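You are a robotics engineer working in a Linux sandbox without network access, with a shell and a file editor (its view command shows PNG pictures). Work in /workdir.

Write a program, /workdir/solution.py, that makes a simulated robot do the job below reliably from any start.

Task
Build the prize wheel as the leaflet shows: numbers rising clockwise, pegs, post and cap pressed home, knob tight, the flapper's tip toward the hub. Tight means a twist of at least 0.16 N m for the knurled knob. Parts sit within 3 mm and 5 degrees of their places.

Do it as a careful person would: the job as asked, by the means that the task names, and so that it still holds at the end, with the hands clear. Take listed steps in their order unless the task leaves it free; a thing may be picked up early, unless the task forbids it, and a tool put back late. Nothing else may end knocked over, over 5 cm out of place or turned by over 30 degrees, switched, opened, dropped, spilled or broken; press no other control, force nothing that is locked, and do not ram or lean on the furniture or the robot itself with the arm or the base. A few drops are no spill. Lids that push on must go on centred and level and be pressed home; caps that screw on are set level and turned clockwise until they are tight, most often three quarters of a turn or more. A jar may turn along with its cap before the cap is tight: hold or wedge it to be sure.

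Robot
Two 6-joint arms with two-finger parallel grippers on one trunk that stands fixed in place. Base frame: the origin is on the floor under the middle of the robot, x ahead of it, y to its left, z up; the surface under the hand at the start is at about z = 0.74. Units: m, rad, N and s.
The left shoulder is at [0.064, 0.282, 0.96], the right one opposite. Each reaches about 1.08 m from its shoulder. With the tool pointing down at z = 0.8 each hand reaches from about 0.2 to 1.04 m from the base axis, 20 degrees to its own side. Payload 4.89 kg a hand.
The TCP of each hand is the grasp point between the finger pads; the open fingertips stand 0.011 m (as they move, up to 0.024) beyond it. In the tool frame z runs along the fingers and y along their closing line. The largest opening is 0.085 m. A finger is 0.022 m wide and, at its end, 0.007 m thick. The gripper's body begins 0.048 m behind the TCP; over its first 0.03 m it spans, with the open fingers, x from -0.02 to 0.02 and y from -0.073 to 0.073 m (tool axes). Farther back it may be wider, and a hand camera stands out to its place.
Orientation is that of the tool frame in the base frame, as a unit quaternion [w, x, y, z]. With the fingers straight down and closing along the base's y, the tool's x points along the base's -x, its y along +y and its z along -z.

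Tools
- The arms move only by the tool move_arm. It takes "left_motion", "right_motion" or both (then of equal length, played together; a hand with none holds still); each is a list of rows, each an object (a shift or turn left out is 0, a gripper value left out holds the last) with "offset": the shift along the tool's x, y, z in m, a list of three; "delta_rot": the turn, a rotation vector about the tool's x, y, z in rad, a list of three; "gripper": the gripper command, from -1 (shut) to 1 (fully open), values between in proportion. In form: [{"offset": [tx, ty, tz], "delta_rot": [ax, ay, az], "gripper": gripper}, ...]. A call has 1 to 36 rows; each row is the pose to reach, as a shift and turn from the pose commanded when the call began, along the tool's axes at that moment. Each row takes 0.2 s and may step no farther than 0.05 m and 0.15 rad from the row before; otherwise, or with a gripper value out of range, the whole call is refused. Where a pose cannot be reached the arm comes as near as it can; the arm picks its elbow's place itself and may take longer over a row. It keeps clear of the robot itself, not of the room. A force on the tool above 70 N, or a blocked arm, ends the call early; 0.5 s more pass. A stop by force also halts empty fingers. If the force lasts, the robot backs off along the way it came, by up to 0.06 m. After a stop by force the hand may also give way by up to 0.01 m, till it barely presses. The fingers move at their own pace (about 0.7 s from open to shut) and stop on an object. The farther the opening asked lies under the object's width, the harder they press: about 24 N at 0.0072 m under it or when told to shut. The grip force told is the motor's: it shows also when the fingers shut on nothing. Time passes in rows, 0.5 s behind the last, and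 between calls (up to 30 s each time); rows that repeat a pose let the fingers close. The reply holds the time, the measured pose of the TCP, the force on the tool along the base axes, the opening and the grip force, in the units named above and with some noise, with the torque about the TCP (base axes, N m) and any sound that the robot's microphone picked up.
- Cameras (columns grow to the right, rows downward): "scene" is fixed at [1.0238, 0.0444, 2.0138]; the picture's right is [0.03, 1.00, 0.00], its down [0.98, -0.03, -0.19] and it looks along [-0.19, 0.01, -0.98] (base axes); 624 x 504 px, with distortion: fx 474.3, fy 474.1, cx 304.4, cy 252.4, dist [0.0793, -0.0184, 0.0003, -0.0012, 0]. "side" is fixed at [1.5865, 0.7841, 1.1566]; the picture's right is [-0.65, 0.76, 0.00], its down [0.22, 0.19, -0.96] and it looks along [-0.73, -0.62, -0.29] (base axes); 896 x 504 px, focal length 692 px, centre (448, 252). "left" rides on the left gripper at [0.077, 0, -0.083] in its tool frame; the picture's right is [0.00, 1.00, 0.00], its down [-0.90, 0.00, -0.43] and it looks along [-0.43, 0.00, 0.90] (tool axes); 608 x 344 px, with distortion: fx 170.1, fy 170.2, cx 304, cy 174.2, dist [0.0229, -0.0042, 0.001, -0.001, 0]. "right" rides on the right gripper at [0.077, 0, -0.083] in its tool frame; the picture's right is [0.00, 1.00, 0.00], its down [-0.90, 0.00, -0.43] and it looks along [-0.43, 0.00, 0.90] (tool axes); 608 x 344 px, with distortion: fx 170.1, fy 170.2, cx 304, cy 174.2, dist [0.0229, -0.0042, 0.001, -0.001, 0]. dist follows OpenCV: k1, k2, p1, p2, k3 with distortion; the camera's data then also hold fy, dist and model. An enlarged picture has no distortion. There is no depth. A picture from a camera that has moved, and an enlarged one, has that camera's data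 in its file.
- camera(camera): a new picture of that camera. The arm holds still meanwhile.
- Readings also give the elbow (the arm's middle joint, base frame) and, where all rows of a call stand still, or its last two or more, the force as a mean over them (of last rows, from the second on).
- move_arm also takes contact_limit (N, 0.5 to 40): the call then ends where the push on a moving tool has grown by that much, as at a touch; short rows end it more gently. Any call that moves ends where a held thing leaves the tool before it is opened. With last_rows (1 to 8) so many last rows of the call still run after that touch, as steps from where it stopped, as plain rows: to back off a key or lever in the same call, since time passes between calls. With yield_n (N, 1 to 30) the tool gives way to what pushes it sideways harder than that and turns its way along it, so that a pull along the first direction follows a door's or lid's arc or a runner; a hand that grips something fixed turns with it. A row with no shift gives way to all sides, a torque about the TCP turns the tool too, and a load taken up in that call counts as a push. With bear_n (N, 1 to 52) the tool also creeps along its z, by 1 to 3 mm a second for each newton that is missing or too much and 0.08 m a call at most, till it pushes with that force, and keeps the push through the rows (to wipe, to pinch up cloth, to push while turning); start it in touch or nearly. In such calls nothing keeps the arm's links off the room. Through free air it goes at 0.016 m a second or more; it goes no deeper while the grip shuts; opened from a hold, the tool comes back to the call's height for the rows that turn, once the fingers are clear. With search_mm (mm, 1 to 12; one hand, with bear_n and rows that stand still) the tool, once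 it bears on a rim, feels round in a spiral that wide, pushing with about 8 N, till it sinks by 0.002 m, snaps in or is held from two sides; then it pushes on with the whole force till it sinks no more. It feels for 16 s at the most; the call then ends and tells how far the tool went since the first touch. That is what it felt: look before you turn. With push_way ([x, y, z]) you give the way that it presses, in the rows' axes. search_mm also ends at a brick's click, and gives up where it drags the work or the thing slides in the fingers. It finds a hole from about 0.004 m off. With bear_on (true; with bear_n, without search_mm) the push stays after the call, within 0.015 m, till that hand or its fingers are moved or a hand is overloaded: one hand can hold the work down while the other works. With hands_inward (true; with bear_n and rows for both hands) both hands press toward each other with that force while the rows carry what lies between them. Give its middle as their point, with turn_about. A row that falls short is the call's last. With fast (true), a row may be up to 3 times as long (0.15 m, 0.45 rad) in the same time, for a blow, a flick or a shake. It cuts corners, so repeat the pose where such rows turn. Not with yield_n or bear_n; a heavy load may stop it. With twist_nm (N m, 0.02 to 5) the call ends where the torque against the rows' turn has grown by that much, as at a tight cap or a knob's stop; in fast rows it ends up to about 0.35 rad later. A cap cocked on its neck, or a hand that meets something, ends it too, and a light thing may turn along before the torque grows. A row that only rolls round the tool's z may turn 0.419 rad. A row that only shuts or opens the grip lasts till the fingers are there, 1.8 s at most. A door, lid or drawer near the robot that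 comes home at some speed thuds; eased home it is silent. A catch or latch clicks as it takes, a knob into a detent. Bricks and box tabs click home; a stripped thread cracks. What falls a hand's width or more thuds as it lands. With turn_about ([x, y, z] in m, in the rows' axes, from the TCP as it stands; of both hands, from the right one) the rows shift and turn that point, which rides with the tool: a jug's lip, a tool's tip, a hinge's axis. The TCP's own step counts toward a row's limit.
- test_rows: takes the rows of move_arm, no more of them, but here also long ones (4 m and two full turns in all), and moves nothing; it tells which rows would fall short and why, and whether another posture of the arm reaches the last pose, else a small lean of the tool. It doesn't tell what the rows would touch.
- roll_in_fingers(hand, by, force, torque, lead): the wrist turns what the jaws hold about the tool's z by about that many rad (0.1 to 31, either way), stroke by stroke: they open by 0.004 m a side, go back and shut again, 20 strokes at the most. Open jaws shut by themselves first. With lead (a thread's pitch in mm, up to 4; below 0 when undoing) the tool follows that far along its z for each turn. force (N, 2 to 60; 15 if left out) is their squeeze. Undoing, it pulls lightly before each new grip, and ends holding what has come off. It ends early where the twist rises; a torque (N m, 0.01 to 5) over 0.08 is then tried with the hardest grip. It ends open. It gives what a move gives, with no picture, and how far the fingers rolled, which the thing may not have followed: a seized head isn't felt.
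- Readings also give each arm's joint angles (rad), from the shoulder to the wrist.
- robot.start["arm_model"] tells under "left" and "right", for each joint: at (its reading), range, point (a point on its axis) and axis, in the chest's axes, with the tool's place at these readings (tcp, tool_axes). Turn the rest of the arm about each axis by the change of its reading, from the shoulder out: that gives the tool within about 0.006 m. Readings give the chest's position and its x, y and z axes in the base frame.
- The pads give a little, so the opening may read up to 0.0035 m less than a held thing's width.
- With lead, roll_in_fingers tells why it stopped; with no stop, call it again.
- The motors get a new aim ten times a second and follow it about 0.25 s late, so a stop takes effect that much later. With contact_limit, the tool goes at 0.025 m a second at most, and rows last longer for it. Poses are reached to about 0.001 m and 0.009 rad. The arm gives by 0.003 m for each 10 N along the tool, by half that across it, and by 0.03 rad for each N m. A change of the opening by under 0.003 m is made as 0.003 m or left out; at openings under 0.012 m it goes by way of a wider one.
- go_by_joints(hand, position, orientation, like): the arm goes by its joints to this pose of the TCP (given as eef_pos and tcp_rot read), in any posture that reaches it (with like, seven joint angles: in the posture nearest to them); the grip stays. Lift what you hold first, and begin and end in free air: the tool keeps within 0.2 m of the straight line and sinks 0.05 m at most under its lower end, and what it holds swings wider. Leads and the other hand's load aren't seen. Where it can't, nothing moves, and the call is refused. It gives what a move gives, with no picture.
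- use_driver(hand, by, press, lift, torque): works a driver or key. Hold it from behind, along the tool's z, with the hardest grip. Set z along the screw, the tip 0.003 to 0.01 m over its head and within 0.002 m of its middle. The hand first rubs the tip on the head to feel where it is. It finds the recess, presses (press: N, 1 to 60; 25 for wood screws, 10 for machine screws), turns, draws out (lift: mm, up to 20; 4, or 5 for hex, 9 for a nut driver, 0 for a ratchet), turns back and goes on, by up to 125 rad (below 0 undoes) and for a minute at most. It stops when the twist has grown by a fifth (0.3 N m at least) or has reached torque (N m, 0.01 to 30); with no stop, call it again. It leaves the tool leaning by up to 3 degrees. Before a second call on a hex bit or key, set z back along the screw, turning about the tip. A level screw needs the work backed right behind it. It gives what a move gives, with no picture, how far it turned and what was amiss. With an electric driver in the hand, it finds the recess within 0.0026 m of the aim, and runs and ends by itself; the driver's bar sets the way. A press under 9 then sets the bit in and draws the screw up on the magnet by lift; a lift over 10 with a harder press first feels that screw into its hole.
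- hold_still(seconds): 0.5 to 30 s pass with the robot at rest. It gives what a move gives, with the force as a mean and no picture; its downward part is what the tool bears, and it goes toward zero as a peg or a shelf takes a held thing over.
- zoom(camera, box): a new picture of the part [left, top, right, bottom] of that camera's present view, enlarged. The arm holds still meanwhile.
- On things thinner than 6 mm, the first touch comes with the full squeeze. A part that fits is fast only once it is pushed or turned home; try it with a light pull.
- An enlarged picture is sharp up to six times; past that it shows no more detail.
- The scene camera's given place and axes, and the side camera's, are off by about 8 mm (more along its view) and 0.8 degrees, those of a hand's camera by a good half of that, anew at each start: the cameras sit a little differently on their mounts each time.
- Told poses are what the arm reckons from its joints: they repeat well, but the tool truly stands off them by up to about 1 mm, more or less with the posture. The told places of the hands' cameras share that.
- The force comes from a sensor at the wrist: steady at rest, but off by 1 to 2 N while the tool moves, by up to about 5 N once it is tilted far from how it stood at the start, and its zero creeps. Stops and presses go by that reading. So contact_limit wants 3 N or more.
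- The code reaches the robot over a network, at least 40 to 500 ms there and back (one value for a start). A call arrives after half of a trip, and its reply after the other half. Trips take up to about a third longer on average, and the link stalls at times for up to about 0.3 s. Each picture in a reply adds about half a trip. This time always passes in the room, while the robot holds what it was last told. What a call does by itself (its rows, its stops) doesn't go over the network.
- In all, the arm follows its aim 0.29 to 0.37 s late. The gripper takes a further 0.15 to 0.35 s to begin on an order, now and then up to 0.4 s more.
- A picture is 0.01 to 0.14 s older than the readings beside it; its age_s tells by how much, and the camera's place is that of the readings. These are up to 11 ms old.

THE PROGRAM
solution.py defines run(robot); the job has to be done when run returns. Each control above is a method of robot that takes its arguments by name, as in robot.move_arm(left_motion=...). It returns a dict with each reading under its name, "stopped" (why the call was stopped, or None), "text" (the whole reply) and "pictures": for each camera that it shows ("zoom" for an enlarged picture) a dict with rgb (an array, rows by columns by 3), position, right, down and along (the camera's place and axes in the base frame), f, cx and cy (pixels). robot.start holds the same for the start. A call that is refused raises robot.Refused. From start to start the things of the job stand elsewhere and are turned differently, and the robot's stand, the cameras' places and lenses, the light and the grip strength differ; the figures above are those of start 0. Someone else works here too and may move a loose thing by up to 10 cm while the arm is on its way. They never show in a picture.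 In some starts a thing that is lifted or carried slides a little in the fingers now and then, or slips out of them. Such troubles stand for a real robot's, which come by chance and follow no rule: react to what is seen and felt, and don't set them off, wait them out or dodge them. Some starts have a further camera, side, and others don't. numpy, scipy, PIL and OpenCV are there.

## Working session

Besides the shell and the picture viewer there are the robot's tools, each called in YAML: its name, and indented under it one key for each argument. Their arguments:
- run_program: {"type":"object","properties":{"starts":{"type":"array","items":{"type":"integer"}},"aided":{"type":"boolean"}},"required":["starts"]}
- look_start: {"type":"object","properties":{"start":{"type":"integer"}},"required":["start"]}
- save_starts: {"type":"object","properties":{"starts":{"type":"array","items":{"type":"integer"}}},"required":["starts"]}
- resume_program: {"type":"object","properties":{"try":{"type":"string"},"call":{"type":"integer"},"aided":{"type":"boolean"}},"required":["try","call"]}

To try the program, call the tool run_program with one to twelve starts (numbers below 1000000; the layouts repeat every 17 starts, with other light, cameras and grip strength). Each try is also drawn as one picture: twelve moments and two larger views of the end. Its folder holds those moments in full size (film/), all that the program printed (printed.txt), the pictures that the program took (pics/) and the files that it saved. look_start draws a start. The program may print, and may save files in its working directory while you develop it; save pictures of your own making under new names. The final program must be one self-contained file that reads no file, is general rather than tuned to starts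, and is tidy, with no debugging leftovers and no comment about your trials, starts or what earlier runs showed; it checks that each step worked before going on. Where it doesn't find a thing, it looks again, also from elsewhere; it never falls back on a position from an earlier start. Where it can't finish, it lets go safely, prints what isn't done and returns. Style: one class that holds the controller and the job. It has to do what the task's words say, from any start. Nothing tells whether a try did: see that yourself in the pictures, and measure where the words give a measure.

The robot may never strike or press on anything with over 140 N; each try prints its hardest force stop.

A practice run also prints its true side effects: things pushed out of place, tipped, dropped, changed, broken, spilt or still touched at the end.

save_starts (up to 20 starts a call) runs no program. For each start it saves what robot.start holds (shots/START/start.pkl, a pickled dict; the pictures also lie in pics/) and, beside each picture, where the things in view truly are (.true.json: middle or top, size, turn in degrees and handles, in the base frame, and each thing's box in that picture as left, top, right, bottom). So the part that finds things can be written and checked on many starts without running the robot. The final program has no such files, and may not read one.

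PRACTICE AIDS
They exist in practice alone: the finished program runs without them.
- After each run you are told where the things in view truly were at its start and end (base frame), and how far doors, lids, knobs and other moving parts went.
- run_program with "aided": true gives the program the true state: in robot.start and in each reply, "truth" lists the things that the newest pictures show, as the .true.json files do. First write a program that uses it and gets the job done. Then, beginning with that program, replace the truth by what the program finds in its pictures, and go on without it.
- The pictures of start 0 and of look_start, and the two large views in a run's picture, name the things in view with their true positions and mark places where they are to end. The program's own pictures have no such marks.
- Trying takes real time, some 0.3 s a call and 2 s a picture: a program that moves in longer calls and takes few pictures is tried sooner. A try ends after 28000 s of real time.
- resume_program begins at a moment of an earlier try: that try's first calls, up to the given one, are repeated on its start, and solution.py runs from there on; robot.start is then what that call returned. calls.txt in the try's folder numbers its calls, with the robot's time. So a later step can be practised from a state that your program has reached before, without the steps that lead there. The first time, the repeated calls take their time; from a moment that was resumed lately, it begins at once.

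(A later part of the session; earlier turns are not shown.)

```bash
cd /workdir && cat src/g_plan.py src/z_dev.py offl.py ed.py t_plan.py
```

```text
    # ------------------------------------------------------------ planning

    def seats(self, name):
        """The poses, in the frame of the thing that takes it, in which the part may be fitted."""
        host, seats = SEATS[name]
        if name in SEGMENTS[1:]:
            first = self.things[SEGMENTS[0]].seat
            seats = np.array([turn(z=-60 * DEG * SEGMENTS.index(name)) @ first])
        for peg in PEGS if name in PEGS else ():
            if self.fitted(peg):
                seats = seats[norm(seats[:, :3, 3] - self.things[peg].seat[:3, 3]) > 20 * MM]
        return host, seats

    def hold_costs(self, name, poses, solids, wanted=True):
        """For each hand, grasp and pose of the part, the effort of holding it there."""
        holds = self.things[name].sort.holds
        costs = np.full((2, len(holds), len(poses)), np.inf)
        for k, hand in enumerate(HANDS):
            for width in {hold.span for hold in holds}:
                chosen = np.flatnonzero(np.broadcast_to(wanted, costs.shape[:2])[k] & [hold.span == width for hold in holds])
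                if len(chosen):
                    tools = np.vstack([poses @ holds[g].tool for g in chosen])
                    costs[k, chosen] = self.effort(hand, tools, width + 6 * MM, solids).reshape(len(chosen), -1)
        return costs

    def takes(self, name, T, solids):
        """The alike poses of a part that rests at T, and the effort of taking it by each hand and grasp."""
        sort = self.things[name].sort
        poses = T @ ROUND if sort.turns == 1 else T[None]
        extra = [abs(hold.tilt) / (45 * DEG) * (0.9 if sort.rest[2, 2] > 0.5 else 0.1) + hold.rough for hold in sort.holds]
        return poses, self.hold_costs(name, poses, solids) + np.c_[extra]

    def fit_holds(self, name):
        """Which grasps will do for fitting a part. A leaning hand has to see the part from its side."""
        holds = self.things[name].sort.holds
        tools, fine = np.array([hold.tool for hold in holds]), np.array([not hold.rough for hold in holds])
        lean = np.arccos(-tools[:, 2, 2].clip(-1, 1))
        return fine & ((lean < 25 * DEG) | ((lean < 66 * DEG) & (tools[:, 2, 0] < 0)))

    def finishes(self, name, wanted):
        """For each hand and grasp the least effort of fitting the part, its seat, and by how much the
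        wheel has to be turned first."""
        host, seats = self.seats(name)
        wanted = wanted & self.fit_holds(name)
        start = self.things[host].T
        best = Record(cost=np.full(wanted.shape, np.inf), seat=np.zeros((*wanted.shape, 4, 4)), turn=np.zeros(wanted.shape))
        period = 360 if name in SEGMENTS[1:] or (name in PEGS and len(seats) < len(SEATS[name][1])) else 60
        for angle in wrap(np.arange(0, period if host == "wheel" else 1, 30) * DEG, period * DEG):
            self.move_thing(host, start @ turn(z=angle))
            costs = self.hold_costs(name, self.things[host].T @ seats, self.solids([name]), wanted)
            least = costs.min(2) + (angle != 0) * (TURN_COST + 0.1 * abs(angle))
            better = least < best.cost
            best.cost[better], best.seat[better], best.turn[better] = least[better], seats[costs.argmin(2)][better], angle
            if best.cost.min() < TURN_COST:
                break
        self.move_thing(host, start)
        return best

    def free_spots(self, name):
        """Places on the table, handy for either arm or both, where the part is in nothing's way."""
        spots = grid(*[np.arange(low + 0.08, high - 0.08, 0.02) for low, high in self.table.T])
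        centres = np.c_[spots, np.full(len(spots), TABLE + 8 * MM)]
        solids = self.solids([name]) + placed(BUILT, self.things["base"].T)
        spare = gaps(solids, centres, np.full(len(spots), KINDS[name].radius), 0.06)
        remote = 0.3 * norm(spots - self.things["base"].T[:2, 3])
        awkward = np.array([np.abs(norm(spots - (SHOULDER * MIRROR[hand])[:2]) - 0.58) for hand in HANDS])
        chosen = []
        for demerit in np.repeat([awkward.max(0), *awkward], 4, 0):
            merit = np.where(spare > 15 * MM, 3 * spare - demerit - remote, -np.inf)
            for spot in chosen:
                merit[norm(spots - spot) < 0.07] = -np.inf
            if np.isfinite(merit.max()):
                chosen.append(spots[merit.argmax()])
        return chosen

    def plan(self, name, aside=False):
        """The part's next move: into its seat, else to a place from where it can get there. None if no
        hand can get at it."""
        sort, solids = self.things[name].sort, self.solids([name])
        poses, take = self.takes(name, self.things[name].T, solids)
        first = take.min(2)

        def move(costs, **rest):
            k, g = np.unravel_index(costs.argmin(), costs.shape)
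            return Record(name=name, hand=HANDS[k], hold=sort.holds[g], part=poses[take[k, g].argmin()],
                          cost=costs[k, g], **{key: value[k, g] for key, value in rest.items()})

        best = self.plan_drag(name) if (first > DRAG_COST).all() and len(sort.pulls) else Record(cost=np.inf)
        if np.isfinite(first).any():
            last = np.where([self.fit_holds(name) | (sort.righted is not None)] * 2, 0, np.inf)
            if not aside and sort.righted is None:
                end = self.finishes(name, np.isfinite(first))
                best = min(best, move(first + end.cost, seat=end.seat, turn=end.turn), key=lambda move: move.cost)
                if best.cost < STAGE_COST + first.min() + 0.5:
                    return best
                last = self.finishes(name, np.ones(first.shape, bool)).cost
            handy = np.isfinite(first) & (first.argsort(1).argsort(1) < 10)
            for spot in self.free_spots(name) if sort is not KINDS["post"] else ():
                poses_there = shift(*spot, TABLE) @ spins(12) @ (sort.rest if sort.righted is None else sort.righted)
                there = self.hold_costs(name, poses_there, solids, handy | np.isfinite(last))
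                onward = (there + last[..., None]).min((0, 1))
                costs = first[..., None] + there + (onward.min() if sort.turns == 1 else onward) + STAGE_COST
                if costs.min() < best.cost:
                    best = move(costs.min(2), place=poses_there[costs.argmin(2)])
        return best if np.isfinite(best.cost) else None

    def drag_tips(self, name):
        """Poses of the shut hand with its fingertips on a part's top, and how ill each suits a pull."""
        corners = carry(self.things[name].T, KINDS[name].corners)
        face = corners[corners[:, 2] > corners[:, 2].max() - 0.5 * MM]
        middle, height = (face.min(0) + face.max(0)) / 2, face[0, 2] - TABLE
        outward = face[np.unique((face[:, :2] @ polar(1, np.arange(8) * 45 * DEG).T).argmax(0))] - middle
        offsets = np.vstack([np.zeros(3), 0.8 * outward if KINDS[name].radius > 2 * height else np.zeros((0, 3))])
        tips = [(shift(*middle + offset) @ ROUND @ DOWN @ turn(y=tilt) @ shift(PAD_HALF * np.sign(tilt), 0, -fingertip(0)),
                 np.full(len(ROUND), 40 * norm(offset) + 0.3 * abs(tilt)))
                for offset in offsets for tilt in np.outer((-1, 1), (0, 25, 36, 47, 56)).ravel()[1:] * DEG]
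        return map(np.concatenate, zip(*tips))

    def plan_drag(self, name):
        """How a fingertip can pull a part over the table to where a hand can take it, or nearer to that."""
        sort, T, solids = self.things[name].sort, self.things[name].T, self.solids([name])
        tips, demerits = self.drag_tips(name)
        options = [(cost, hand, k) for hand in HANDS for cost, k in
                   sorted(zip(self.effort(hand, tips, 0, solids) + demerits, range(len(tips))))[:6] if np.isfinite(cost)]
        rim = carry(T, sort.body.edges[::len(sort.body.edges) // 40 + 1, :3])
        best = Record(cost=np.inf)
        for length, angle in grid((0.025, 0.045, 0.07, 0.1, 0.14, 0.18), heading(T @ inverse(sort.rest)) + sort.pulls) if options else ():
            steps = np.array([shift(*polar(share * length, angle)) for share in np.linspace(0, 1, 13)[1:]])
            there = steps[-1] @ T
            swept = np.vstack([carry(step, rim) for step in steps])
            room = gaps(solids, swept, np.zeros(len(swept)), 12 * MM).reshape(len(steps), -1).min(1)
            inside = (there[:2, 3] > self.table[0] + 0.06).all() and (there[:2, 3] < self.table[1] - 0.06).all()
            if not inside or (room < np.minimum(room[0], 6 * MM)).any() or room[0] < 0:
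                continue
            far = min(norm(there[:2, 3] - (SHOULDER * MIRROR[hand])[:2]) for hand in HANDS)
            cost = DRAG_COST + 6 * length + self.takes(name, there, solids)[1].min(initial=20 * max(far, 0.8))
            for start, hand, k in options:
                if cost + start < best.cost:
                    total = cost + max(start, self.effort(hand, steps[2::3] @ tips[k], 0, solids).max())
                    if total < best.cost:
                        best = Record(name=name, hand=hand, tool=tips[k], step=steps[-1], cost=total)
        return best

    def in_the_way(self):
        """The loose parts that would be hard to take once the wheel is on the base."""
        wheel = placed(BUILT, self.things["base"].T)
        names, order = [], [name for name in sum(STEPS[2:], []) if name in self.things]
        for k, name in enumerate(order):
            T = self.things[name].T
            if gaps(wheel, T[None, :3, 3], np.array([KINDS[name].radius]), 1.0)[0] < 0.1 and name != "post":
                others = self.solids(["wheel", *order[:k + 1]])
                before, after = (self.takes(name, T, solids)[1].min(initial=np.inf) for solids in (others, others + wheel))
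                if after > min(before + 0.7 + 0.4 * self.doubt, DRAG_COST + GRAZE_COST):
                    names.append(name)
        return names

    def neighbours(self, name):
        """The loose parts next to a part, the nearest first."""
        centre = carry(self.things[name].T, KINDS[name].corners.mean(0))[None]
        apart = {other: gaps(self.things[other].solids, centre, np.array([KINDS[name].radius]), 1.0)[0]
                 for other in SEATS if other in self.things and other != name and not self.fitted(other)}
        return sorted((other for other in apart if apart[other] < 40 * MM), key=apart.get)

    def choose(self, names):
        """The next move toward fitting the easiest of some alike parts."""
        for name in self.in_the_way() if names == ["wheel"] else ():
            move = self.plan(name, aside=True)
            if move:
                return move
        moves = [move for move in map(self.plan, names) if move]
        if moves:
            return min(moves, key=lambda move: move.cost)
        for other in sum(map(self.neighbours, names), []):
            move = self.plan(other, aside=True)
            if move:
                return move
        raise Trouble(f"no hand can take the {names[0]}")



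# ======== development hooks (not part of the final program)
import base64, pickle, time, traceback, zlib
np.set_printoptions(precision=2, suppress=True, linewidth=200)
STATE = None
STOP = None


class Dev(WheelBuilder):
    calls = 0
    shots = 0
    truth = {}

    def call(self, control, **arguments):
        self.calls += 1
        reply = super().call(control, **arguments)
        if reply.get("stopped"):
            print("   stop:", str(reply["stopped"])[:110])
        if reply.get("heard"):
            print("[%d] heard" % self.calls, reply["heard"], self.focus)
        if reply.get("truth"):
            self.truth = reply["truth"]
        return reply

    def rise(self):
        if not STATE:
            super().rise()

    def note(self, *args):
        out, T = [], None
        for a in args:
            if isinstance(a, np.ndarray) and a.shape == (4, 4):
                T = a
                out.append("(%.1f %.1f %.1f h%.1f t%.1f)" % (*(a[:3, 3] * 1000 - (0, 0, 740)), heading(a) / DEG, np.arccos(min(a[2, 2], 1)) / DEG))
            elif isinstance(a, Record) and hasattr(a, "rgb"):
                im = np.clip(np.maximum(a.rgb, 0) ** (1 / GAMMA) * 255 - 14, 0, 255).astype(np.uint8)[:, :, ::-1].copy()
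                for p in self.seen_edges(a, KINDS[args[1]].body, T)[1]:
                    cv2.circle(im, (int(p[0] * 16), int(p[1] * 16)), 10, (255, 0, 255), -1, cv2.LINE_AA, 4)
                self.shots += 1
                tag = "v%03d_%s_%s" % (self.shots, args[0], args[1].replace(" ", ""))
                cv2.imwrite(tag + ".jpg", im)
                keep = {**vars(a), "rgb": a.rgb.astype(np.float16)}
                pickle.dump((keep, args[1], T, {n: (t.T, t.seat) for n, t in self.things.items()}, self.held and vars(self.held), {h: self.tool(h) for h in HANDS}), open(tag + ".pkl", "wb"))
                out.append("v%03d" % self.shots)
            elif isinstance(a, Record) and hasattr(a, "step"):
                out.append("%s %s DRAG %s cost %.1f" % (a.name, a.hand, a.step[:2, 3], a.cost))
            elif isinstance(a, Record):
                out.append("%s %s %s tilt %d w%.0f cost %.1f turn %d %s" % (a.name, a.hand, "rough" * a.hold.rough, round(a.hold.tilt / DEG), a.hold.width / MM, a.cost, round(getattr(a, "turn", 0) / DEG), a.place[:2, 3] if hasattr(a, "place") else ""))
            elif isinstance(a, float):
                out.append("%.4g" % a)
            elif isinstance(a, np.ndarray) and args[0] in ('calibrate', 'adjust') and a.shape == (3,):
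                out.append(str(a * 1000))
            else:
                out.append(str(a))
        if args[0] != "find":
            print("[%d %.0fs]" % (self.calls, self.reading["time"]), *out)

    def checkpoint(self):
        keep = {k: v for k, v in vars(self).items() if k not in ("robot", "lens")}
        keep["reading"] = {k: v for k, v in self.reading.items() if k != "pictures"}
        keep["things"] = {n: (t.T, t.seat) for n, t in self.things.items()}
        keep["lens"] = {c: Record(**{**vars(v), "rgb": None}) for c, v in self.lens.items()}
        pickle.dump(keep, open("state%04d.pkl" % self.calls, "wb"))
        print("== checkpoint", self.calls, "real %.0f" % (time.time() - BEGAN))
        if STOP and self.fitted(STOP):
            raise KeyboardInterrupt


def run(robot):
    global BEGAN
    BEGAN = time.time()
    if STATE:
        job = Dev.__new__(Dev)
        vars(job).update(pickle.loads(zlib.decompress(base64.b64decode(STATE))))
        job.robot, things, job.things = robot, job.things, {}
        for name, (T, seat) in things.items():
            job.set_thing(name, T, seat)
        job.reading.update(robot.start)
    else:
        job = Dev(robot)
    try:
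        job.build()
    except KeyboardInterrupt:
        pass
    except Exception:
        print(traceback.format_exc()[-700:])
    print("real %.0f s, %d calls" % (time.time() - BEGAN, job.calls))
    print("\n" * 1900)
import pickle,time,sys,glob
from mont import mont
exec(''.join(open(f).read() for f in sorted(glob.glob('/workdir/src/[a-y]_*.py'))))
class V(WheelBuilder):
    def __init__(self): self.things={}; self.notes=[]; self.held=None; self.doubt=0; self.table=None; self.chance=np.random.default_rng(0)
    def note(self,*a): self.notes.append(a)
np.set_printoptions(precision=3,suppress=True,linewidth=160)
def to8(im): return np.clip(np.maximum(im,0)**(1/GAMMA)*255-14,0,255).astype(np.uint8)[:,:,::-1].copy()
def replay(f):
    keep,name,T,things,held,tools=pickle.load(open(f,'rb'))
    v=Record(**keep); v.rgb=v.rgb.astype(np.float32)
    S=V()
    for n,(t,seat) in things.items(): S.set_thing(n,t,seat)
    S.held=held and Record(**held); S.tools=tools
    return S,v,name,T
def draw(S,v,body,T,im=None,col=(255,0,255)):
    if im is None: im=to8(v.rgb)
    for p in S.seen_edges(v,body,T)[1]: cv2.circle(im,(int(p[0]*16),int(p[1]*16)),10,col,-1,cv2.LINE_AA,4)
    return im
def state(f):
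    S=V(); d=pickle.load(open(f,'rb')); things=d.pop('things'); vars(S).update(d)
    for n,(T,seat) in things.items(): S.set_thing(n,T,seat)
    return S
def put(S,hand,T):
    S.reading[hand+'_eef_pos']=T[:3,3]; S.reading[hand+'_tcp_rot']=np.roll(Rotation.from_matrix(T[:3,:3]).as_quat(),1)
import json,os
def overviews(run):
    """[(camera, [pictures])] of each overview that a run took"""
    fs=sorted(glob.glob(f'runs/{run}/pics/*.json'),key=lambda f:int(os.path.basename(f).split('_')[0])); out=[]
    for k,f in enumerate(fs):
        n,c=os.path.basename(f)[:-5].split('_')
        if int(n)>0 and c!='zoom': out.append((c,fs[k:k+10]))
    return out
def views_of(S,cam,fs):
    vs=[]
    for f in fs:
        d=json.load(open(f)); d['rgb']=cv2.imread(f[:-5]+'.png')[:,:,::-1]
        v=S.view_of(d); v.pose=v.told@S.trim[cam]
        if cam=='scene': v.arms=[x for h in HANDS for x in placed(HAND,PARKED[h])]
        else: v.arms=placed(fingers(OPEN),v.told@inverse(S.mount[cam]))
        vs.append(v)
    return vs
def chart_image(S,chart,z=2):
    im=np.clip(np.exp(chart.tones@np.linalg.inv(TONE_PLANES).T)*150,0,255).astype(np.uint8)[:,:,::-1].copy()
    im=cv2.resize(im,None,fx=z,fy=z,interpolation=cv2.INTER_CUBIC); eye=chart.views[0].pose[:3,3]
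    for n,th in S.things.items():
        p,_=outline_of(KINDS[n].body,carry(inverse(th.T),eye)); p=carry(th.T,p); r=p-eye
        q=(eye[:2]+r[:,:2]*(eye[2]-CHART_LEVEL)/-r[:,2:]-CHART_CORNER)/CELL*z+0.5
        for a in q[::2]: cv2.circle(im,(int(a[1]*16),int(a[0]*16)),10,(255,0,255),-1,cv2.LINE_AA,4)
    return im
import re
def sub(f,a,b):
    f='/workdir/src/'+f; s=open(f).read(); assert s.count(a)==1,(f,s.count(a),a); open(f,'w').write(s.replace(a,b))
def swap(f,name,new):
    f='/workdir/src/'+f; s=open(f).read()
    m=re.search(r'    def %s\(.*?(?=\n    def |\n    @static|\n    # ---|\n\ndef |\Z)'%name,s,re.S); assert m,name
    open(f,'w').write(s[:m.start()]+new.lstrip('\n')+('\n' if m.end()==len(s) else '')+s[m.end():])
from offl import *
for s in map(int,sys.argv[1:]) if len(sys.argv)>1 else range(17):
    S=V()
    G=pickle.load(open(f'survey/layout{s}.pkl','rb'))
    for n,T in G.items(): S.set_thing(n,T)
    b=G['base'][:2,3]; S.table=np.array([[b[0]-0.42,b[1]-0.58],[b[0]+0.4,b[1]+0.6]])
    out=[];t0=time.time()
    def show(m):
        n=m.name
        if hasattr(m,'step'): return n[:3]+n[-1]+':%sDRAG(%.2f,%.2f)/%.1f'%(m.hand[0].upper(),*m.step[:2,3],m.cost)
        return n[:3]+n[-1]+':%s%+d%s/%.1f'%(m.hand[0].upper(),round(m.hold.tilt/DEG),'~'*m.hold.rough,m.cost)+('>(%.2f,%.2f)'%tuple(m.place[:2,3]) if hasattr(m,'place') else 'T%d'%round(m.turn/DEG) if m.turn else '')
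    for names in STEPS:
        for k in range(30):
            loose=[n for n in names if not S.fitted(n)]
            if not loose: break
            try: m=S.choose(loose)
            except Trouble:
                n=loose[0]; out.append('NONE-%s(%.2f,%.2f)'%(n,*S.things[n].T[:2,3])); S.set_thing(n,S.things[SEATS[n][0]].T@S.seats(n)[1][0],S.seats(n)[1][0]); continue
            n=m.name
            if m.cost>1.5: out.append(('EARLY ' if n not in names else '')+show(m))
            if hasattr(m,'step'): S.set_thing(n,m.step@S.things[n].T); continue
            if hasattr(m,'place'): S.set_thing(n,m.place); continue
            host=SEATS[n][0]
            if m.turn: S.move_thing(host,S.things[host].T@turn(z=m.turn))
            seat=m.seat if n!='post' else SEATS[n][1][0]
            S.set_thing(n,S.things[host].T@seat,seat)
    print(s,'%.0fs'%(time.time()-t0),' '.join(out),flush=True)
```

```bash
cd /workdir && cat src/i_job.py
```

```text
    # ------------------------------------------------------------ handling

    def opening(self, hand, tool, width, solids):
        """The widest useful opening around a part for which the fingers have room."""
        for spare in np.array([20, 14, 10, 8]) * MM:
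            if self.room(hand, tool[None], hand_spheres(width + spare), solids).min() > 2.5 * MM:
                return width + spare
        return width + 6 * MM

    @staticmethod
    def alike(name, T, like):
        """Of the poses that are all the same as T for a round part, the one nearest to like."""
        return T @ turn(z=heading(inverse(T) @ like)) if KINDS[name].turns == 1 or name in PEGS else T

    def lift(self, hand, height=HOVER):
        self.relax(hand)
        self.go(hand, shift(z=height) @ self.tool(hand), pace=0.5)

    def descend(self, hand, tool, width, name):
        """Brings the open fingers down around a thing."""
        over = max(s.corners[:, 2].max() for s in self.things[name].solids) - tool[2, 3] + fingertip(width)
        self.go(hand, shift(z=max(over, 10 * MM) + 6 * MM) @ tool, width)
        self.slide(hand, tool, contact_limit=6)
        self.note("at grasp", twist_between(tool, self.tool(hand)) / MM, self.force(hand))
        if self.tool(hand)[2, 3] > tool[2, 3] + 2.5 * MM:
            raise Trouble(f"the fingers met something at the {name}")
        self.relax(hand)

    def take(self, move):
        """Looks at a part from above, grips it and lifts it. Returns False if it lies otherwise than planned."""
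        hand, name, hold, sort = move.hand, move.name, move.hold, self.things[move.name].sort
        self.travel(hand, shift(z=HOVER + sort.rest[2, 3]) @ move.part @ hold.tool, hold.span + 20 * MM)
        self.measure(hand, name)
        part = self.alike(name, self.things[name].T, move.part)
        tool, solids = part @ hold.tool, self.solids([name])
        if norm(twist_between(move.part, part)[3:]) > 0.5 or np.isinf(self.effort(hand, tool[None], hold.span + 6 * MM, solids)):
            return False
        self.descend(hand, tool, self.opening(hand, tool, hold.span, solids), name)
        if hold.rough:  # the pads' corners have to be right down on the table
            self.slide(hand, shift(z=-4 * MM) @ tool, contact_limit=3)
            self.relax(hand)
        self.grip(hand, 0)
        self.note("grip", self.width(hand), hold.width, self.force(hand))
        if not hold.width - 4 * MM < self.width(hand) < hold.span + 2 * MM:
            self.ghosts.append(part[:3, 3])
            raise Trouble(f"the fingers missed the {name}")
        grip = inverse(self.tool(hand)) @ tool @ inverse(hold.square)
        grip[1, 3] = inverse(hold.square)[1, 3]
        self.held = Record(hand=hand, name=name, grip=grip, width=hold.width, sort=sort, origin=part)
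        if self.fitted("wheel"):
            self.draw_out(hand)
        self.lift(hand)
        return True

    def draw_out(self, hand):
        """Draws the held part out from under the wheel, if it reaches under its rim."""
        points = carry(self.tool(hand), self.load_spheres()[:, :3]) - self.things["wheel"].T[:3, 3]
        depth = KINDS["wheel"].radius + 3 * MM - norm(points[points[:, 2] < 0, :2]).min(initial=1)
        if depth > 0:
            self.lift(hand, 5 * MM)
            self.go(hand, shift(*1.2 * depth * unit(points.mean(0)[:2])) @ self.tool(hand), pace=0.5)

    def let_go(self):
        """Opens the fingers and lifts them off."""
        hand, name = self.held.hand, self.held.name
        self.relax(hand)
        self.held = None
        self.grip(hand, self.opening(hand, self.tool(hand), self.width(hand) + 1.5 * MM, self.solids([name])))
        self.lift(hand)

    def height_over(self, place):
        return self.things[self.held.name].T[2, 3] - place[2, 3]

    def set_down(self, place):
        """Lays the held part on a free place of the table."""
        hand, name, planned = self.held.hand, self.held.name, place @ inverse(self.held.grip)
        self.travel(hand, shift(z=25 * MM) @ planned)
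        self.slide(hand, shift(z=-6 * MM) @ planned, contact_limit=4)
        self.note("laid", name, self.height_over(place) / MM)
        self.let_go()
        self.set_thing(name, place)

    def lay_aside(self):
        """Lays the held part down wherever the hand can do so best. The post stands nowhere but in its rack."""
        hand, name, sort = self.held.hand, self.held.name, self.held.sort
        places = self.held.origin[None] if sort is KINDS["post"] else \
            np.vstack([shift(*spot, TABLE) @ spins(12) @ sort.rest for spot in self.free_spots(name)])
        costs = self.effort(hand, places @ inverse(self.held.grip), self.held.width + 8 * MM, self.solids([name]))
        self.set_down(places[costs.argmin()])

    def bear(self, hand, force, tools=None, **options):
        """Bears straight down with a force, in one place or along a way."""
        self.move(hand, tools or [self.tool(hand)] * 6, bear_n=force, push_way=(-self.tool(hand)[2, :3]).tolist(), **options)

    def drag(self, move):
        """Pulls a part over the table with the shut fingertips."""
        hand, name, before = move.hand, move.name, self.middle(move.name)
        self.travel(hand, shift(z=HOVER) @ move.tool, OPEN / 2)
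        self.measure(hand, name)
        tool = shift(*self.middle(name) - before) @ move.tool
        self.go(hand, shift(z=CLOSE) @ tool, 0)
        if not self.slide(hand, shift(z=-5 * MM) @ tool, contact_limit=4):
            raise Trouble(f"the fingertips missed the {name}")
        self.bear(hand, 4)
        self.bear(hand, 4, list(self.line(self.tool(hand), move.step @ self.tool(hand))[::2]))
        self.set_thing(name, move.step @ self.things[name].T)
        self.lift(hand)
        self.survey()

    def goal_for(self, place, planned):
        """The tool's pose that brings the held part to a place, near to the planned pose of the tool."""
        return self.alike(self.held.name, place, planned @ self.held.grip) @ inverse(self.held.grip)

    def rocked(self, name, place):
        """A peg's place as it leans when the wheel rocks under the push on its rim."""
        if name not in PEGS:
            return place
        axis = np.cross(UP, unit((place - self.things["wheel"].T)[:3, 3]))
        return nudged(place @ shift(z=10 * MM), np.r_[0, 0, 0, axis * 2 * DEG]) @ shift(z=-10 * MM)

    def lower(self, way, place):
        """Lowers the held part till it meets something. Returns whether it has gone into the place.
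        A peg's depth only tells that under a steady push, which takes up the wheel's rocking."""
        hand, name = self.held.hand, self.held.name
        self.follow(hand, way, contact_limit=5)
        self.note("down", name, self.height_over(place) / MM, self.force(hand), twist_between(way[-1], self.tool(hand)) / MM)
        if name in PEGS and self.height_over(place) > FITTINGS[name].within:
            self.bear(hand, 7, [self.tool(hand)] * 10)
            self.note("borne", name, self.height_over(place) / MM, self.force(hand))
        return -6.5 * MM < self.height_over(place) < FITTINGS[name].within

    def insert(self, place, planned, search):
        """Brings the held part into a place, with a last look at it just before it can meet a rim.
        Returns whether it went in."""
        hand, name, fitting = self.held.hand, self.held.name, FITTINGS[self.held.name]
        self.slide(hand, shift(z=fitting.entry + 8 * MM) @ self.goal_for(place, planned), contact_limit=5)
        self.measure_load()
        goal = self.goal_for(place, planned)
        if not self.possible(hand, goal, self.held.width, self.solids([name])):
            raise Trouble(f"the {name} has slid too far in the fingers")
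        over, end = shift(z=fitting.entry + 5 * MM) @ goal, shift(z=fitting.lowest) @ goal
        if self.lower([*self.line(self.tool(hand), over), *self.line(over, end)], place):
            return True
        if not search or self.height_over(place) < 0:
            return False
        self.bear(hand, 8, search_mm=4)
        self.note("searched", name, self.height_over(place) / MM, self.force(hand), twist_between(goal, self.tool(hand)) / MM)
        self.relax(hand)
        return self.lower(self.line(self.tool(hand), shift(z=min(fitting.lowest - self.height_over(place), 0)) @ self.tool(hand)), place)

    def fit(self, move):
        """Brings the held part into its seat, lets it go and checks it there."""
        hand, name, host = move.hand, move.name, SEATS[move.name][0]
        eye = (move.seat @ move.hold.tool @ self.mount[hand])[2, 3] - move.seat[2, 3]
        above = shift(z=max(FITTINGS[name].entry + 30 * MM, 75 * MM - eye))
        self.focus = name
        self.home.discard(name)
        for attempt in range(3):
            self.travel(hand, above @ self.things[host].T @ move.seat @ move.hold.tool)
            self.measure_seat(hand, name)
            place = self.things[host].T @ move.seat
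            if self.insert(self.rocked(name, place), place @ move.hold.tool, attempt > 0):
                self.let_go()
                seat = self.alike(name, move.seat, np.eye(4))
                self.set_thing(name, self.things[host].T @ seat, seat)
                self.inspect(hand, name)
                return
            self.lift(hand, above[2, 3] - self.height_over(place))
        raise Trouble(f"the {name} doesn't go into its seat")

    def handiest(self, name, tools, width, angles=(0,)):
        """Of the tool's poses in a fitted thing's frame, the one that serves best while the thing, or the
        wheel that carries it, turns by the angles. Returns the effort, the hand and the pose."""
        T = self.things[name].T
        axle = self.things["wheel"].T if name in PEGS else T
        ways = np.array([axle @ turn(z=angle) @ inverse(axle) @ T for angle in angles])[:, None] @ tools
        options = []
        for hand in HANDS:
            joints = self.joints_for(hand, ways)
            costs = self.effort(hand, ways.reshape(-1, 4, 4), width, self.solids([name, *PEGS])).reshape(len(ways), -1).max(0)
            costs += 0.1 * np.abs(joints[0] - self.joints_for(hand, self.tool(hand))).sum(1)
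            costs[(np.abs(np.diff(joints[..., 5], axis=0)) > 1).any(0)] = np.inf
            options.append((costs.min(), hand, tools[costs.argmin()]))
        return min(options, key=lambda option: option[0])

    def reach_for(self, name, tools, width, angles=(0,)):
        """Brings the handier hand over a fitted thing. Returns it and its best pose in the thing's frame."""
        cost, hand, tool = self.handiest(name, tools, width, angles)
        if np.isinf(cost):
            raise Trouble(f"no hand can get at the {name}")
        above = shift(z=40 * MM) @ self.things[name].T @ tool
        self.travel(hand, above, width)
        self.inspect(hand, name)
        self.travel(hand, above, width)
        return hand, tool

    def spin(self, name, angle):
        """Turns the wheel on its axle or the flapper on its pin."""
        handle = HANDLES[name if name == "flapper" else "peg" if self.fitted("cover") else "hub"]
        shares, width = np.linspace(0, 1, int(abs(angle) / (8 * DEG)) + 2), handle.width + 8 * MM
        goal = self.things[name].T @ turn(z=angle)
        hand, tool = self.reach_for(name, handle.tools, width, angle * shares)
        start = self.things[name].T
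        angle += wrap(heading(inverse(start) @ goal) - angle)
        self.descend(hand, start @ tool, width, name)
        self.grip(hand, handle.width - 3 * MM)
        self.follow(hand, [start @ turn(z=angle * share) @ tool for share in shares], pace=0.7)
        self.note("turned", self.force(hand), self.reading[hand + "_ft_torque"])
        self.grip(hand, width)
        self.move_thing(name, start @ turn(z=angle))
        self.lift(hand)
        self.inspect(hand, name)

    def tighten(self):
        """Screws the knob down till it is tight."""
        handle = HANDLES["knob"]
        hand, tool = self.reach_for("knob", handle.tools, handle.width + 8 * MM, span(0.9, 0.45))
        tool = self.things["knob"].T @ tool
        self.slide(hand, shift(z=28 * MM) @ tool)
        for _ in range(6):
            joints = np.linspace(self.joints_for(hand, self.tool(hand)), self.joints_for(hand, tool), 30)
            self.follow(hand, self.arm_at(hand, joints)[0], contact_limit=6)
            reply = self.call("roll_in_fingers", hand=hand, by=17, lead=THREAD_LEAD, torque=TIGHT, force=30)
            self.note("rolled", twist_between(tool, self.tool(hand)) / MM, self.force(hand))
            if "rose to the torque" in str(reply["stopped"]):
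                self.lift(hand)
                return
        raise Trouble("the knob doesn't get tight")

    def press(self, hand, name, tool, pushes):
        """Sets the shut fingertips on a part and pushes ever harder. It is home once it snaps, or if it ends
        low enough under them. Returns whether it was so before they let up."""
        self.focus = name
        self.go(hand, shift(z=14 * MM) @ tool)
        if not self.slide(hand, shift(z=-10 * MM) @ tool, contact_limit=5):
            self.forget(name)
            raise Trouble(f"the fingertips missed the {name}")
        self.note("touched", name, twist_between(tool, self.tool(hand)) / MM, self.force(hand))
        for force, reach in pushes:
            self.move(hand, [shift(*self.force(hand) * GIVE * (1, 1, 0)) @ self.tool(hand)])
            strokes = [shift(*reach * at) @ self.tool(hand) for at in WIGGLE if reach]
            self.bear(hand, force, [self.tool(hand)] * 3 + strokes + [self.tool(hand)] * 3)
            self.note("pressed", name, force, name in self.home, twist_between(tool, self.tool(hand)) / MM, self.force(hand))
            if name in self.home:
                break
        if self.tool(hand)[2, 3] - tool[2, 3] < FITTINGS[name].home:
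            self.home.add(name)
        in_time = name in self.home
        self.lift(hand, 40 * MM)
        return in_time

    def secure(self, name):
        """Presses or screws a part home."""
        tops = ROUND @ shift(z=KINDS[name].corners[:, 2].max()) @ DOWN @ shift(z=-fingertip(0))
        if name == "knob":
            self.tighten()
        elif name in PEGS and self.handiest(name, tops, 0)[0] > 2 * TURN_COST:
            angles = np.array([-90, -60, -30, 30, 60, 90]) * DEG
            self.spin("wheel", min(angles, key=lambda angle: self.handiest(name, tops, 0, [angle])[0] + 0.1 * abs(angle)))
        hand, tool = self.reach_for(name, tops, 0)
        tool = self.things[name].T @ tool
        if not self.press(hand, name, tool, [(6, 0)] if name == "knob" else PUSHES) and name in self.home:
            self.press(hand, name, tool, PUSHES[1:])
        self.inspect(hand, name)
        if name not in self.home:
            raise Trouble(f"the {name} doesn't go home")

    # ------------------------------------------------------------ the job

    def advance(self, names):
        """Makes the next move toward fitting the easiest of some alike parts."""
        if self.missing(names) == names:
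            raise Trouble(f"the {names[0]} isn't to be seen")
        move = self.choose([name for name in names if name in self.things])
        self.note("plan", move)
        if hasattr(move, "step"):
            self.drag(move)
        elif getattr(move, "turn", 0):
            self.spin("wheel", move.turn)
        elif not self.take(move):
            return
        elif hasattr(move, "place"):
            self.set_down(move.place)
        else:
            self.fit(move)

    def turn_due(self, name):
        """How far the wheel has to turn for its blue segment to face the post, or the flapper for its tip
        to face the hub."""
        T, goal = (self.things[SEGMENTS[4]].T, 0) if name == "wheel" else (self.things[name].T, np.pi)
        return wrap(goal - heading(inverse(self.things["base"].T) @ T))

    def undone(self):
        return [name for name in sum(STEPS, []) if not self.fitted(name) or not (FITTINGS[name].home is None or name in self.home)]

    def due(self):
        """The parts that the leaflet's first open step still asks for."""
        return next(filter(None, ([name for name in names if name in self.undone()] for names in STEPS)), [])

    def next_move(self):
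        """Does the next thing of the leaflet's first open step."""
        if self.table is None:
            self.get_bearings()
        if self.due() == ["cover"]:
            self.review(SEGMENTS)
        due = self.due()
        loose = [name for name in due if not self.fitted(name)]
        if self.fitted("flapper") and abs(self.turn_due("flapper")) > 2.5 * DEG:
            self.spin("flapper", self.turn_due("flapper"))
        elif loose in (["cover"], ["flapper"]) and abs(self.turn_due("wheel")) > 5 * DEG:
            self.spin("wheel", np.clip(self.turn_due("wheel"), -120 * DEG, 120 * DEG))
        elif loose:
            self.advance(loose)
        else:
            self.secure(due[0])
        if due and not self.due():
            self.review(["flapper"])

    def finished(self):
        return not self.undone() and abs(self.turn_due("flapper")) <= 2.5 * DEG

    def clear_hands(self):
        """Gets the hands empty and away from all things."""
        for hand in HANDS:
            if self.tool(hand)[2, 3] < TABLE + 0.14:
                if not self.held and self.reading[hand + "_finger_force"] > 2:
                    self.grip(hand, self.width(hand) + 8 * MM)
                self.relax(hand)
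                self.go(hand, self.arm_at(hand, self.column(hand, self.tool(hand), TABLE + 0.15))[0], pace=0.5)
        if self.held:
            self.lay_aside()
        self.park()

    def build(self):
        """Works through the leaflet. After a setback it clears the hands and takes stock."""
        self.rise()
        troubled, moves, fewest = False, 0, np.inf
        while not self.finished() and self.doubt < MOST_SETBACKS and moves < MOST_MOVES:
            try:
                if troubled:
                    self.clear_hands()
                    if self.table is not None:
                        self.survey()
                troubled, moves = False, moves + 1
                self.checkpoint()
                self.next_move()
            except Trouble as trouble:
                print(f"Setback: {trouble}.")
                troubled, self.doubt = True, self.doubt + 1
            left = len(self.undone()) + sum(not self.fitted(name) for name in SEATS)
            if left < fewest:
                self.doubt, self.ghosts, moves, fewest = 0, [], 0, left
        try:
            self.clear_hands()
        except Trouble as trouble:
            print(f"The hands aren't clear: {trouble}.")
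        print("The prize wheel is built." if self.finished() else f"Not done: {', '.join(self.undone()) or 'aiming the flapper'}.")


def run(robot):
    WheelBuilder(robot).build()
```

```bash
cd /workdir && cat src/h_eye.py
```

```text
    # ------------------------------------------------------------ looking

    def snap(self, camera, box=None):
        reply = self.call("zoom", camera=camera, box=[float(b) for b in box]) if box else self.call("camera", camera=camera)
        view = self.view_of(reply["pictures"]["zoom" if box else camera])
        view.pose = view.told @ self.trim[camera]
        for hand in HANDS:
            view.arms += placed(fingers(self.width(hand)) if hand == camera else HAND, self.tool(hand))
        return view

    def look(self, camera, centre, radius):
        """An enlarged view of what lies within a radius of a point."""
        lens = self.lens[camera]
        lens.pose = (self.tool(camera) @ self.mount[camera] if camera in HANDS else lens.told) @ self.trim[camera]
        around = self.project(lens, centre + radius * bevels(1))
        share = np.clip((np.ptp(around, axis=0) / lens.size).max(), 1 / 6, 1)
        corner = np.clip((around.min(0) + around.max(0) - share * lens.size) / 2, 0, (1 - share) * lens.size)
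        return self.snap(camera, [*corner, *(corner + share * lens.size)])

    def overview(self, camera):
        """A camera's whole view and enlarged parts of it."""
        size = self.lens[camera].size
        return [self.snap(camera)] + [self.snap(camera, [*corner * size, *(corner + 0.4) * size])
                                      for corner in grid((0, 0.3, 0.6), (0, 0.3, 0.6))]

    def adjust(self, camera, views, found, spread):
        """Trims a camera so that all its views show the base at one pose. found: where each shows it now."""
        start, trim, amounts = self.things["base"].T, self.trim[camera], np.zeros(12)
        for reach in (30, 6, 4, 3, 2, 2):
            T, fits = nudged(start, (amounts * spread)[:6]), []
            for view, guess in zip(views, found or [T] * len(views)):
                rows, miss, weight = self.edge_rows(view, BASE, guess, 3 if found else reach)
                axes, lever = view.pose[:3, :3], guess[:3, 3] - view.pose[:3, 3]
                by_camera = -np.c_[rows[:, :3] @ axes, (rows[:, 3:] + np.cross(lever, rows[:, :3])) @ axes]
                fits.append((np.c_[rows, by_camera] * spread, miss + rows @ twist_between(T, guess), weight * 0.3))
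            rows, miss, weight = map(np.concatenate, zip(*fits))
            amounts += self.robust_step(rows, miss, weight, amounts, reach)
            self.trim[camera], found = trim @ nudged(np.eye(4), (amounts * spread)[6:]), None
            for view in views:
                view.pose = view.told @ self.trim[camera]
        self.set_thing("base", nudged(start, (amounts * spread)[:6]))
        support = np.mean((weight > 0) & (np.abs(miss) < 1.5)) if len(miss) else 0
        self.note("adjust", camera, support, twist_between(np.eye(4), self.trim[camera]) / MM, self.things["base"].T[:3, 3])
        if support < 0.4:
            raise Trouble(f"the {camera} camera doesn't show the base clearly")

    def vantages(self, hand, centre, distance, room):
        """Roomy poses of the tool from which its camera sees a point, the easiest first."""
        tools = np.array([shift(*centre) @ turn(z=yaw) @ DOWN @ turn(x=side) @ turn(y=tilt) @ shift(-0.03, 0, -distance)
                          for yaw, side, tilt in grid(np.arange(0, 360, 20), (-15, 0, 15), (-25, -12, 0, 15)) * DEG])
        joints = self.joints_for(hand, tools)
        free = self.room(hand, tools, hand_spheres(OPEN), self.solids(), 2 * room).min(1) > room
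        cost = np.abs(joints[:, 5]) + np.abs(joints[:, 3:5] - (0, np.pi / 2)).sum(1)
        able = np.flatnonzero(free & self.in_range(joints) & (joints[:, 2] > 0.4) & (np.abs(joints[:, 5]) < 2))
        return tools[able[cost[able].argsort()]]

    def calibrate(self, hand):
        """Finds how the hand's camera truly sits, from unlike views of the base."""
        tools = self.vantages(hand, self.things["base"].T[:3, 3] + 20 * MM * UP, 0.16, 40 * MM)
        if not len(tools):
            raise Trouble(f"the {hand} hand can't look at the base")
        chosen = [0]
        for _ in range(3):
            chosen.append(np.min([norm(rotvec(inverse(tools[k]) @ tools) * (2, 2, 1)) for k in chosen], 0).argmax())
        views, found = [], []
        for k in sorted(chosen, key=lambda k: self.joints_for(hand, tools[k])[5]):
            self.travel(hand, tools[k], OPEN)
            T = self.things["base"].T
            view = self.look(hand, carry(T, np.array([25, 0, 20]) * MM), 0.13)
            view.screens = self.solids(["base"])
            T = self.match(view, BASE, T, 15 * MM if views else 45 * MM, 0.1, 12)[0]
            T, support = self.refine([view], BASE, T, np.diag([8 * MM] * 3 + [0.02] * 3), (8, 6, 4, 3, 2))
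            self.note("calibrate", hand, support, T[:3, 3])
            if support > 0.4:
                views.append(view)
                found.append(T)
                self.set_thing("base", shift(*T[:2, 3], TABLE) @ turn(z=heading(T)))
        if len(views) < 3:
            raise Trouble(f"the {hand} camera doesn't find the base")
        self.adjust(hand, views, found, np.array([0.02, 0.02, 0, 0, 0, 0.1] + [5 * MM] * 3 + [0.01] * 3))

    def get_bearings(self):
        """Charts the table and brings all cameras into agreement about the base."""
        self.trim = dict.fromkeys(self.lens, np.eye(4))
        self.park()
        self.chart_things(self.overview("scene"), list(KINDS))
        for hand in HANDS:
            if "base" not in self.things:
                self.chart_things(self.overview(hand), self.missing(KINDS))
        if "base" not in self.things:
            raise Trouble("the base isn't to be seen")
        seen = self.things["base"].T
        for hand in HANDS:
            self.calibrate(hand)
        self.park()
        close = self.look("scene", carry(seen, np.array([25, 0, 20]) * MM), 0.13)
        close.screens = self.solids(["base"])
        seen = self.match(close, BASE, seen, 25 * MM, 0.1, 12)[0]
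        seen = self.refine([close], BASE, seen, np.diag([0.01, 0.01, 0.03, 0, 0, 0.05]), (8, 6, 4, 3, 2))[0]
        self.adjust("scene", [close], [seen], np.array([0] * 6 + [8 * MM, 8 * MM, 25 * MM] + [0.015] * 3))
        self.table = self.chart_things(self.overview("scene"), [name for name in KINDS if name != "base"]).limits
        self.seek()

    def missing(self, names):
        return [name for name in names if name not in self.things]

    def survey(self):
        """Finds the work and all loose parts anew."""
        self.park()
        self.find_work()
        if "leaflet" in self.things:
            self.locate(self.look("scene", self.middle("leaflet"), 0.3), "leaflet", 15 * MM)
        views = self.overview("scene")
        self.chart_things(views, [name for name in ("rack", *SEATS) if not self.fitted(name)], self.ghosts)
        self.seek()
        if all(name not in self.things or self.fitted(name) for name in self.due()):
            self.chart_things(views, self.missing(self.due())[:1], self.ghosts, lenience=0.45)

    def find_work(self):
        """Follows the base, with all that is on it, if it has been pushed away."""
        top = "wheel" if self.fitted("wheel") else "base"
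        T = self.things[top].T
        view = self.look("scene", T[:3, 3], 0.24)
        view.screens = self.solids([top])
        found, support = self.match(view, KINDS[top].body, T, 0.11, steps=25)
        self.note("work", top, support, found)
        if support > 0.5 and norm((found - T)[:2, 3]) > 5 * MM:
            self.set_thing("base", shift(*(found - T)[:2, 3]) @ self.things["base"].T)
            view.screens = self.solids(["base"])
            self.set_thing("base", self.match(view, BASE, self.things["base"].T, 3 * MM, np.pi)[0])

    def look_down(self, centre, distance):
        """Brings the handier hand's camera over a point. Returns the hand, or None if none gets there."""
        for hand in sorted(HANDS, key=lambda hand: norm(self.tool(hand)[:3, 3] - centre)):
            tools = self.vantages(hand, centre, distance, 25 * MM)
            if len(tools):
                self.travel(hand, tools[self.chance.integers(min(len(tools), 1 + 8 * self.doubt))], OPEN)
                return hand
        return None

    def seek(self):
        """Looks for missing things with the hand cameras: from afar, from around the base, and in their seats."""
        base = self.things["base"].T
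        for spot in (*HANDS, *carry(base, np.c_[polar(0.2, np.arange(4) * 90 * DEG), np.zeros(4)])):
            if self.missing(KINDS):
                self.note("seek", self.missing(KINDS), spot)
                hand = spot if isinstance(spot, str) else self.look_down(spot, 0.2)
                if hand:
                    self.chart_things(self.overview(hand), self.missing(KINDS))
        for name in self.missing(self.due()):
            host, seats = self.seats(name)
            for seat in seats[::len(ROUND) if len(seats) >= len(ROUND) else 1]:
                hand = name not in self.things and self.look_down((self.things[host].T @ seat)[:3, 3], 0.12)
                if hand:
                    self.measure_seat(hand, name)
                    self.set_thing(name, self.things[host].T @ seat, seat)
                    if not self.sighted(hand, name, 0.65):
                        self.forget(name)

    def locate(self, view, name, slide):
        """Measures a thing that stands near its recorded pose. Returns whether the view shows it there."""
        thing, body = self.things[name], KINDS[name].body
        view.screens = self.solids([name])
        guesses = [(thing.sort, thing.T)]
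        if thing.seat is None and (name in PEGS or len(self.sorts(name)) > 1):
            spot = thing.T @ inverse(thing.sort.rest)
            spot[2, 3] = TABLE
            guesses += [(sort, spot @ spin @ sort.rest) for sort in self.sorts(name)
                        for spin in spins(4 if name in PEGS else sort.turns)]
        T, support = self.best_fit(view, body, [
            self.match(view, body, guess, slide, 0 if sort.turns == 1 or name == "rack" else 2.5 / sort.turns,
                       tries=4 if len(guesses) == 1 else 1) for sort, guess in guesses])
        if name == "wheel":
            T = self.wheel_turn(view, T)
        elif name in FALLEN and self.sort_at(name, T).lying:
            T, support = self.best_fit(view, body, [self.match(view, body, guess, 5 * MM, 0.1, 10, tries=4)
                                                    for guess in self.either_way(self.sort_at(name, T), T)])
        self.note("locate", name, support, T, view)
        if support > 0.55:
            self.move_thing(name, T)
        return support > 0.55

    def wheel_turn(self, view, T):
        """The wheel's pose, turned so that ribs, segments and holes lie as the view shows them."""
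        riders = [name for name in SEGMENTS + PEGS if self.fitted(name)]
        view.screens = self.solids(["wheel", *riders])
        face = joined(RIBS, MOUTHS, *[moved(KINDS[name].body, self.things[name].seat) for name in riders])
        spin = np.diag([0.5 * MM, 0.5 * MM, 0, 0, 0, 0.02])
        for _ in range(2):
            T = self.sweep(view, face, T, grid(*[[0]] * 5, span(30 * DEG, 0.5 * DEG)), 1.5)[0]
            T = T @ turn(z=self.sectors_off(view, T) * 60 * DEG)
        T = self.refine([view], face, T, spin, (4, 3, 2))[0]
        return self.refine([view], shape([WHEEL.edges, MOUTHS.edges], WHEEL.cones, WHEEL.solids + face.solids), T, spin, (4, 3, 2))[0]

    def sectors_off(self, view, T):
        """By how many sectors the wheel is turned against T, as the segments' colours tell."""
        if not self.fitted(SEGMENTS[0]):
            return 0
        first = self.things[SEGMENTS[0]].seat @ shift(z=11 * MM)
        spots = np.array([carry(T @ spin @ first, grid((-18, 0, 18), (-18, 18), [0]) * MM) for spin in spins(6)])
        pixels = self.project(view, spots)
        shown = (pixels > 0).all(-1) & (pixels < view.size).all(-1)
        shown &= ~hidden(view.arms + view.screens, spots.reshape(-1, 3), view.pose[:3, 3]).reshape(shown.shape)
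        if shown.any(1).sum() < 3:
            return 0
        hues = (np.log(self.sample(view.rgb, pixels)) @ TONE_PLANES.T)[shown][:, 1:] / GAMMA
        colours = np.array([COLOURS[KINDS[name if self.fitted(name) else "wheel"].colour][0][1:] for name in SEGMENTS])
        expected = colours[(np.c_[:6] - np.nonzero(shown)[0]) % 6]
        strength = np.clip((hues * expected).sum(-1) / norm(expected) ** 2, 0.3, 1.5)  # glare makes colours pale
        misses = np.minimum(norm(hues - strength[..., None] * expected), 1).mean(1)
        return int(misses.argmin()) if misses.min() < misses[0] - 0.1 else 0

    def middle(self, name):
        return carry(self.things[name].T, KINDS[name].corners.mean(0))

    def measure(self, hand, name):
        """Measures a loose part and the things next to it."""
        sort, centre = self.things[name].sort, self.middle(name)
        view = self.look(hand, centre, sort.radius + 25 * MM)
        if not self.locate(view, name, 14 * MM):
            self.ghosts.append(self.things[name].T[:3, 3])
            raise Trouble(f"the {name} isn't where it was")
        for other, thing in list(self.things.items()):
            near = gaps(thing.solids, centre[None], np.array([sort.radius]), 1.0)[0] < 25 * MM
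            if near and other != name and thing.seat is None and other not in ("base", "leaflet", "post"):
                self.locate(view, other, 7 * MM)

    def measure_work(self, hand):
        """Measures where the base stands and how the wheel is turned on it."""
        base, top = self.things["base"].T, "wheel" if self.fitted("wheel") else "base"
        before, view = self.things[top].T, self.look(hand, carry(base, np.array([20, 0, 30]) * MM), 0.125)
        if not self.locate(view, top, 8 * MM):
            raise Trouble(f"the {top} isn't where it was")
        T = self.things[top].T
        sight = unit((T - view.pose)[:3, 3])
        farther = (T - before)[:2, 3] @ unit(sight[:2])
        if abs(farther) < 4 * MM:  # a grazing view tells little about small shifts along it
            T = shift(*-farther * max(0.9 - 1.8 * sight[2] ** 2, 0) * unit(sight[:2])) @ T
        off = (T - base)[:2, 3]
        if top == "wheel" and norm(off) > WHEEL_PLAY:
            self.set_thing("base", shift(*off - WHEEL_PLAY * unit(off)) @ base)
        self.move_thing(top, T)
        if self.fitted(SEGMENTS[0]) and abs(heading(inverse(before) @ T)) > 20 * DEG:
            raise Trouble("the wheel has turned by itself")

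    def measure_seat(self, hand, name):
        """Measures the place that a part goes to. The held wheel hides its own."""
        if name != "wheel":
            self.measure_work(hand)
        if name in MAST:
            base, arm, riders = self.things["base"].T, shift(SOCKET * MM), MAST[:MAST.index(name)]
            body = joined(BASE, *[moved(KINDS[rider].body, inverse(base) @ self.things[rider].T) for rider in riders])
            view = self.look(hand, carry(base @ arm, (40 if riders else 15) * MM * UP), 40 * MM)
            view.screens = self.solids(["base", *riders])
            T, support = self.match(view, body, base, 4 * MM, 0.1)
            self.note("socket", "base", support, T, view, (T @ arm - base @ arm)[:3, 3] / MM)
            if support > 0.55:
                socket = (T @ arm)[:3, 3]
                self.set_thing("base", shift(*socket) @ turn(z=np.arctan2(*(socket - base[:3, 3])[1::-1])) @ inverse(arm))

    def fit_load(self, view, tool):
        """The held part's pose. It may have slid or swung between the pads since it was last seen."""
        body, T = KINDS[self.held.name].body, tool @ self.held.grip
        axes, pivot = tool[:3, :3].T, carry(tool, np.array([0, 0, fingertip(self.held.width) - 5 * MM]))
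        moves = np.block([[axes, 0 * axes], [np.cross(axes, T[:3, 3] - pivot), axes]])
        blur = max(0.6 * MM * view.f / norm(pivot - view.pose[:3, 3]), 1.5)
        if self.held.name == "flapper":  # it is held by its round boss
            T = self.sweep(view, body, T, np.outer(span(0.4, 0.02), np.r_[0, 0, 0, T[:3, 2]]), 2 * blur)[0]
        fits = [(doubt, *self.refine([view], body, guess, moves * freedom)) for doubt, twists, freedom in SLIPS
                for guess in self.sweep(view, body, T, twists @ moves, blur)]
        vague = min(20 * MM / KINDS[self.held.name].radius, 1)  # a small part shows less of how it leans
        return max(fits, key=lambda fit: fit[2] - vague * fit[0] - 15 * norm((fit[1] - T)[:3, 3]))[1:]

    def measure_load(self):
        """Measures how the held part sits in the fingers."""
        hand, name = self.held.hand, self.held.name
        tool = self.tool(hand)
        view = self.look(hand, self.middle(name), 0.7 * KINDS[name].radius + 14 * MM)
        T, support = self.fit_load(view, tool)
        self.note("load", name, support, T, view, twist_between(self.held.grip, inverse(tool) @ T) / MM)
        if support < 0.6:
            raise Trouble(f"the {name} doesn't sit in the fingers as it should")
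        self.held.grip = inverse(tool) @ T
        self.set_thing(name, T)

    def sighted(self, hand, name, least):
        """Looks whether a part lies at its seat. A segment that lies awry there counts as loose again."""
        sort, T = KINDS[name], self.things[name].T
        view = self.look(hand, self.middle(name), sort.radius + 14 * MM)
        view.screens = self.solids([name])
        if name == "flapper":
            found, support = self.match(view, sort.body, T, 2 * MM, np.pi, 2)
        elif FITTINGS[name].home is None:
            found, support = self.match(view, sort.body, T, 6 * MM, 0.1 * (name in SEGMENTS))
        else:
            aside = span(2 * MM, 1 * MM)
            shifts = grid(aside, aside, np.arange(0, FITTINGS[name].entry, 0.5 * MM), [0], [0], [0])
            freedom = np.diag([1 * MM] * 3 + [0.03, 0.03, 0])
            found, support = self.best_fit(view, sort.body, [self.refine([view], sort.body, guess, freedom, (8, 6, 4, 3, 2))
                                                             for guess in self.sweep(view, sort.body, T, shifts, 3.0)])
        off = twist_between(T, found)
        self.note("inspect", name, support, found, view, twist_between(np.eye(4), inverse(T) @ found) / MM)
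        if support > least and name == "flapper":
            self.move_thing(name, T @ turn(z=off[5]))
        elif support > least and name in SEGMENTS and (norm(off[:2]) > 2 * MM or abs(off[5]) > 2.5 * DEG):
            self.set_thing(name, found)
        return support > least

    def review(self, names):
        """Takes a clear look at fitted parts. Those that aren't there count as missing."""
        hand = self.look_down(np.mean([self.middle(name) for name in names], 0), 0.12)
        if hand:
            self.measure_work(hand)
        for name in names:
            if not hand or not self.sighted(hand, name, 0.5):
                self.forget(name)

    def inspect(self, hand, name):
        """Makes sure that a part that was let go is at its seat."""
        self.measure_work(hand)
        if name != "wheel" and not self.sighted(hand, name, 0.6):
            self.review([name])
        if name not in self.things:
            raise Trouble(f"the {name} isn't in its seat")
```

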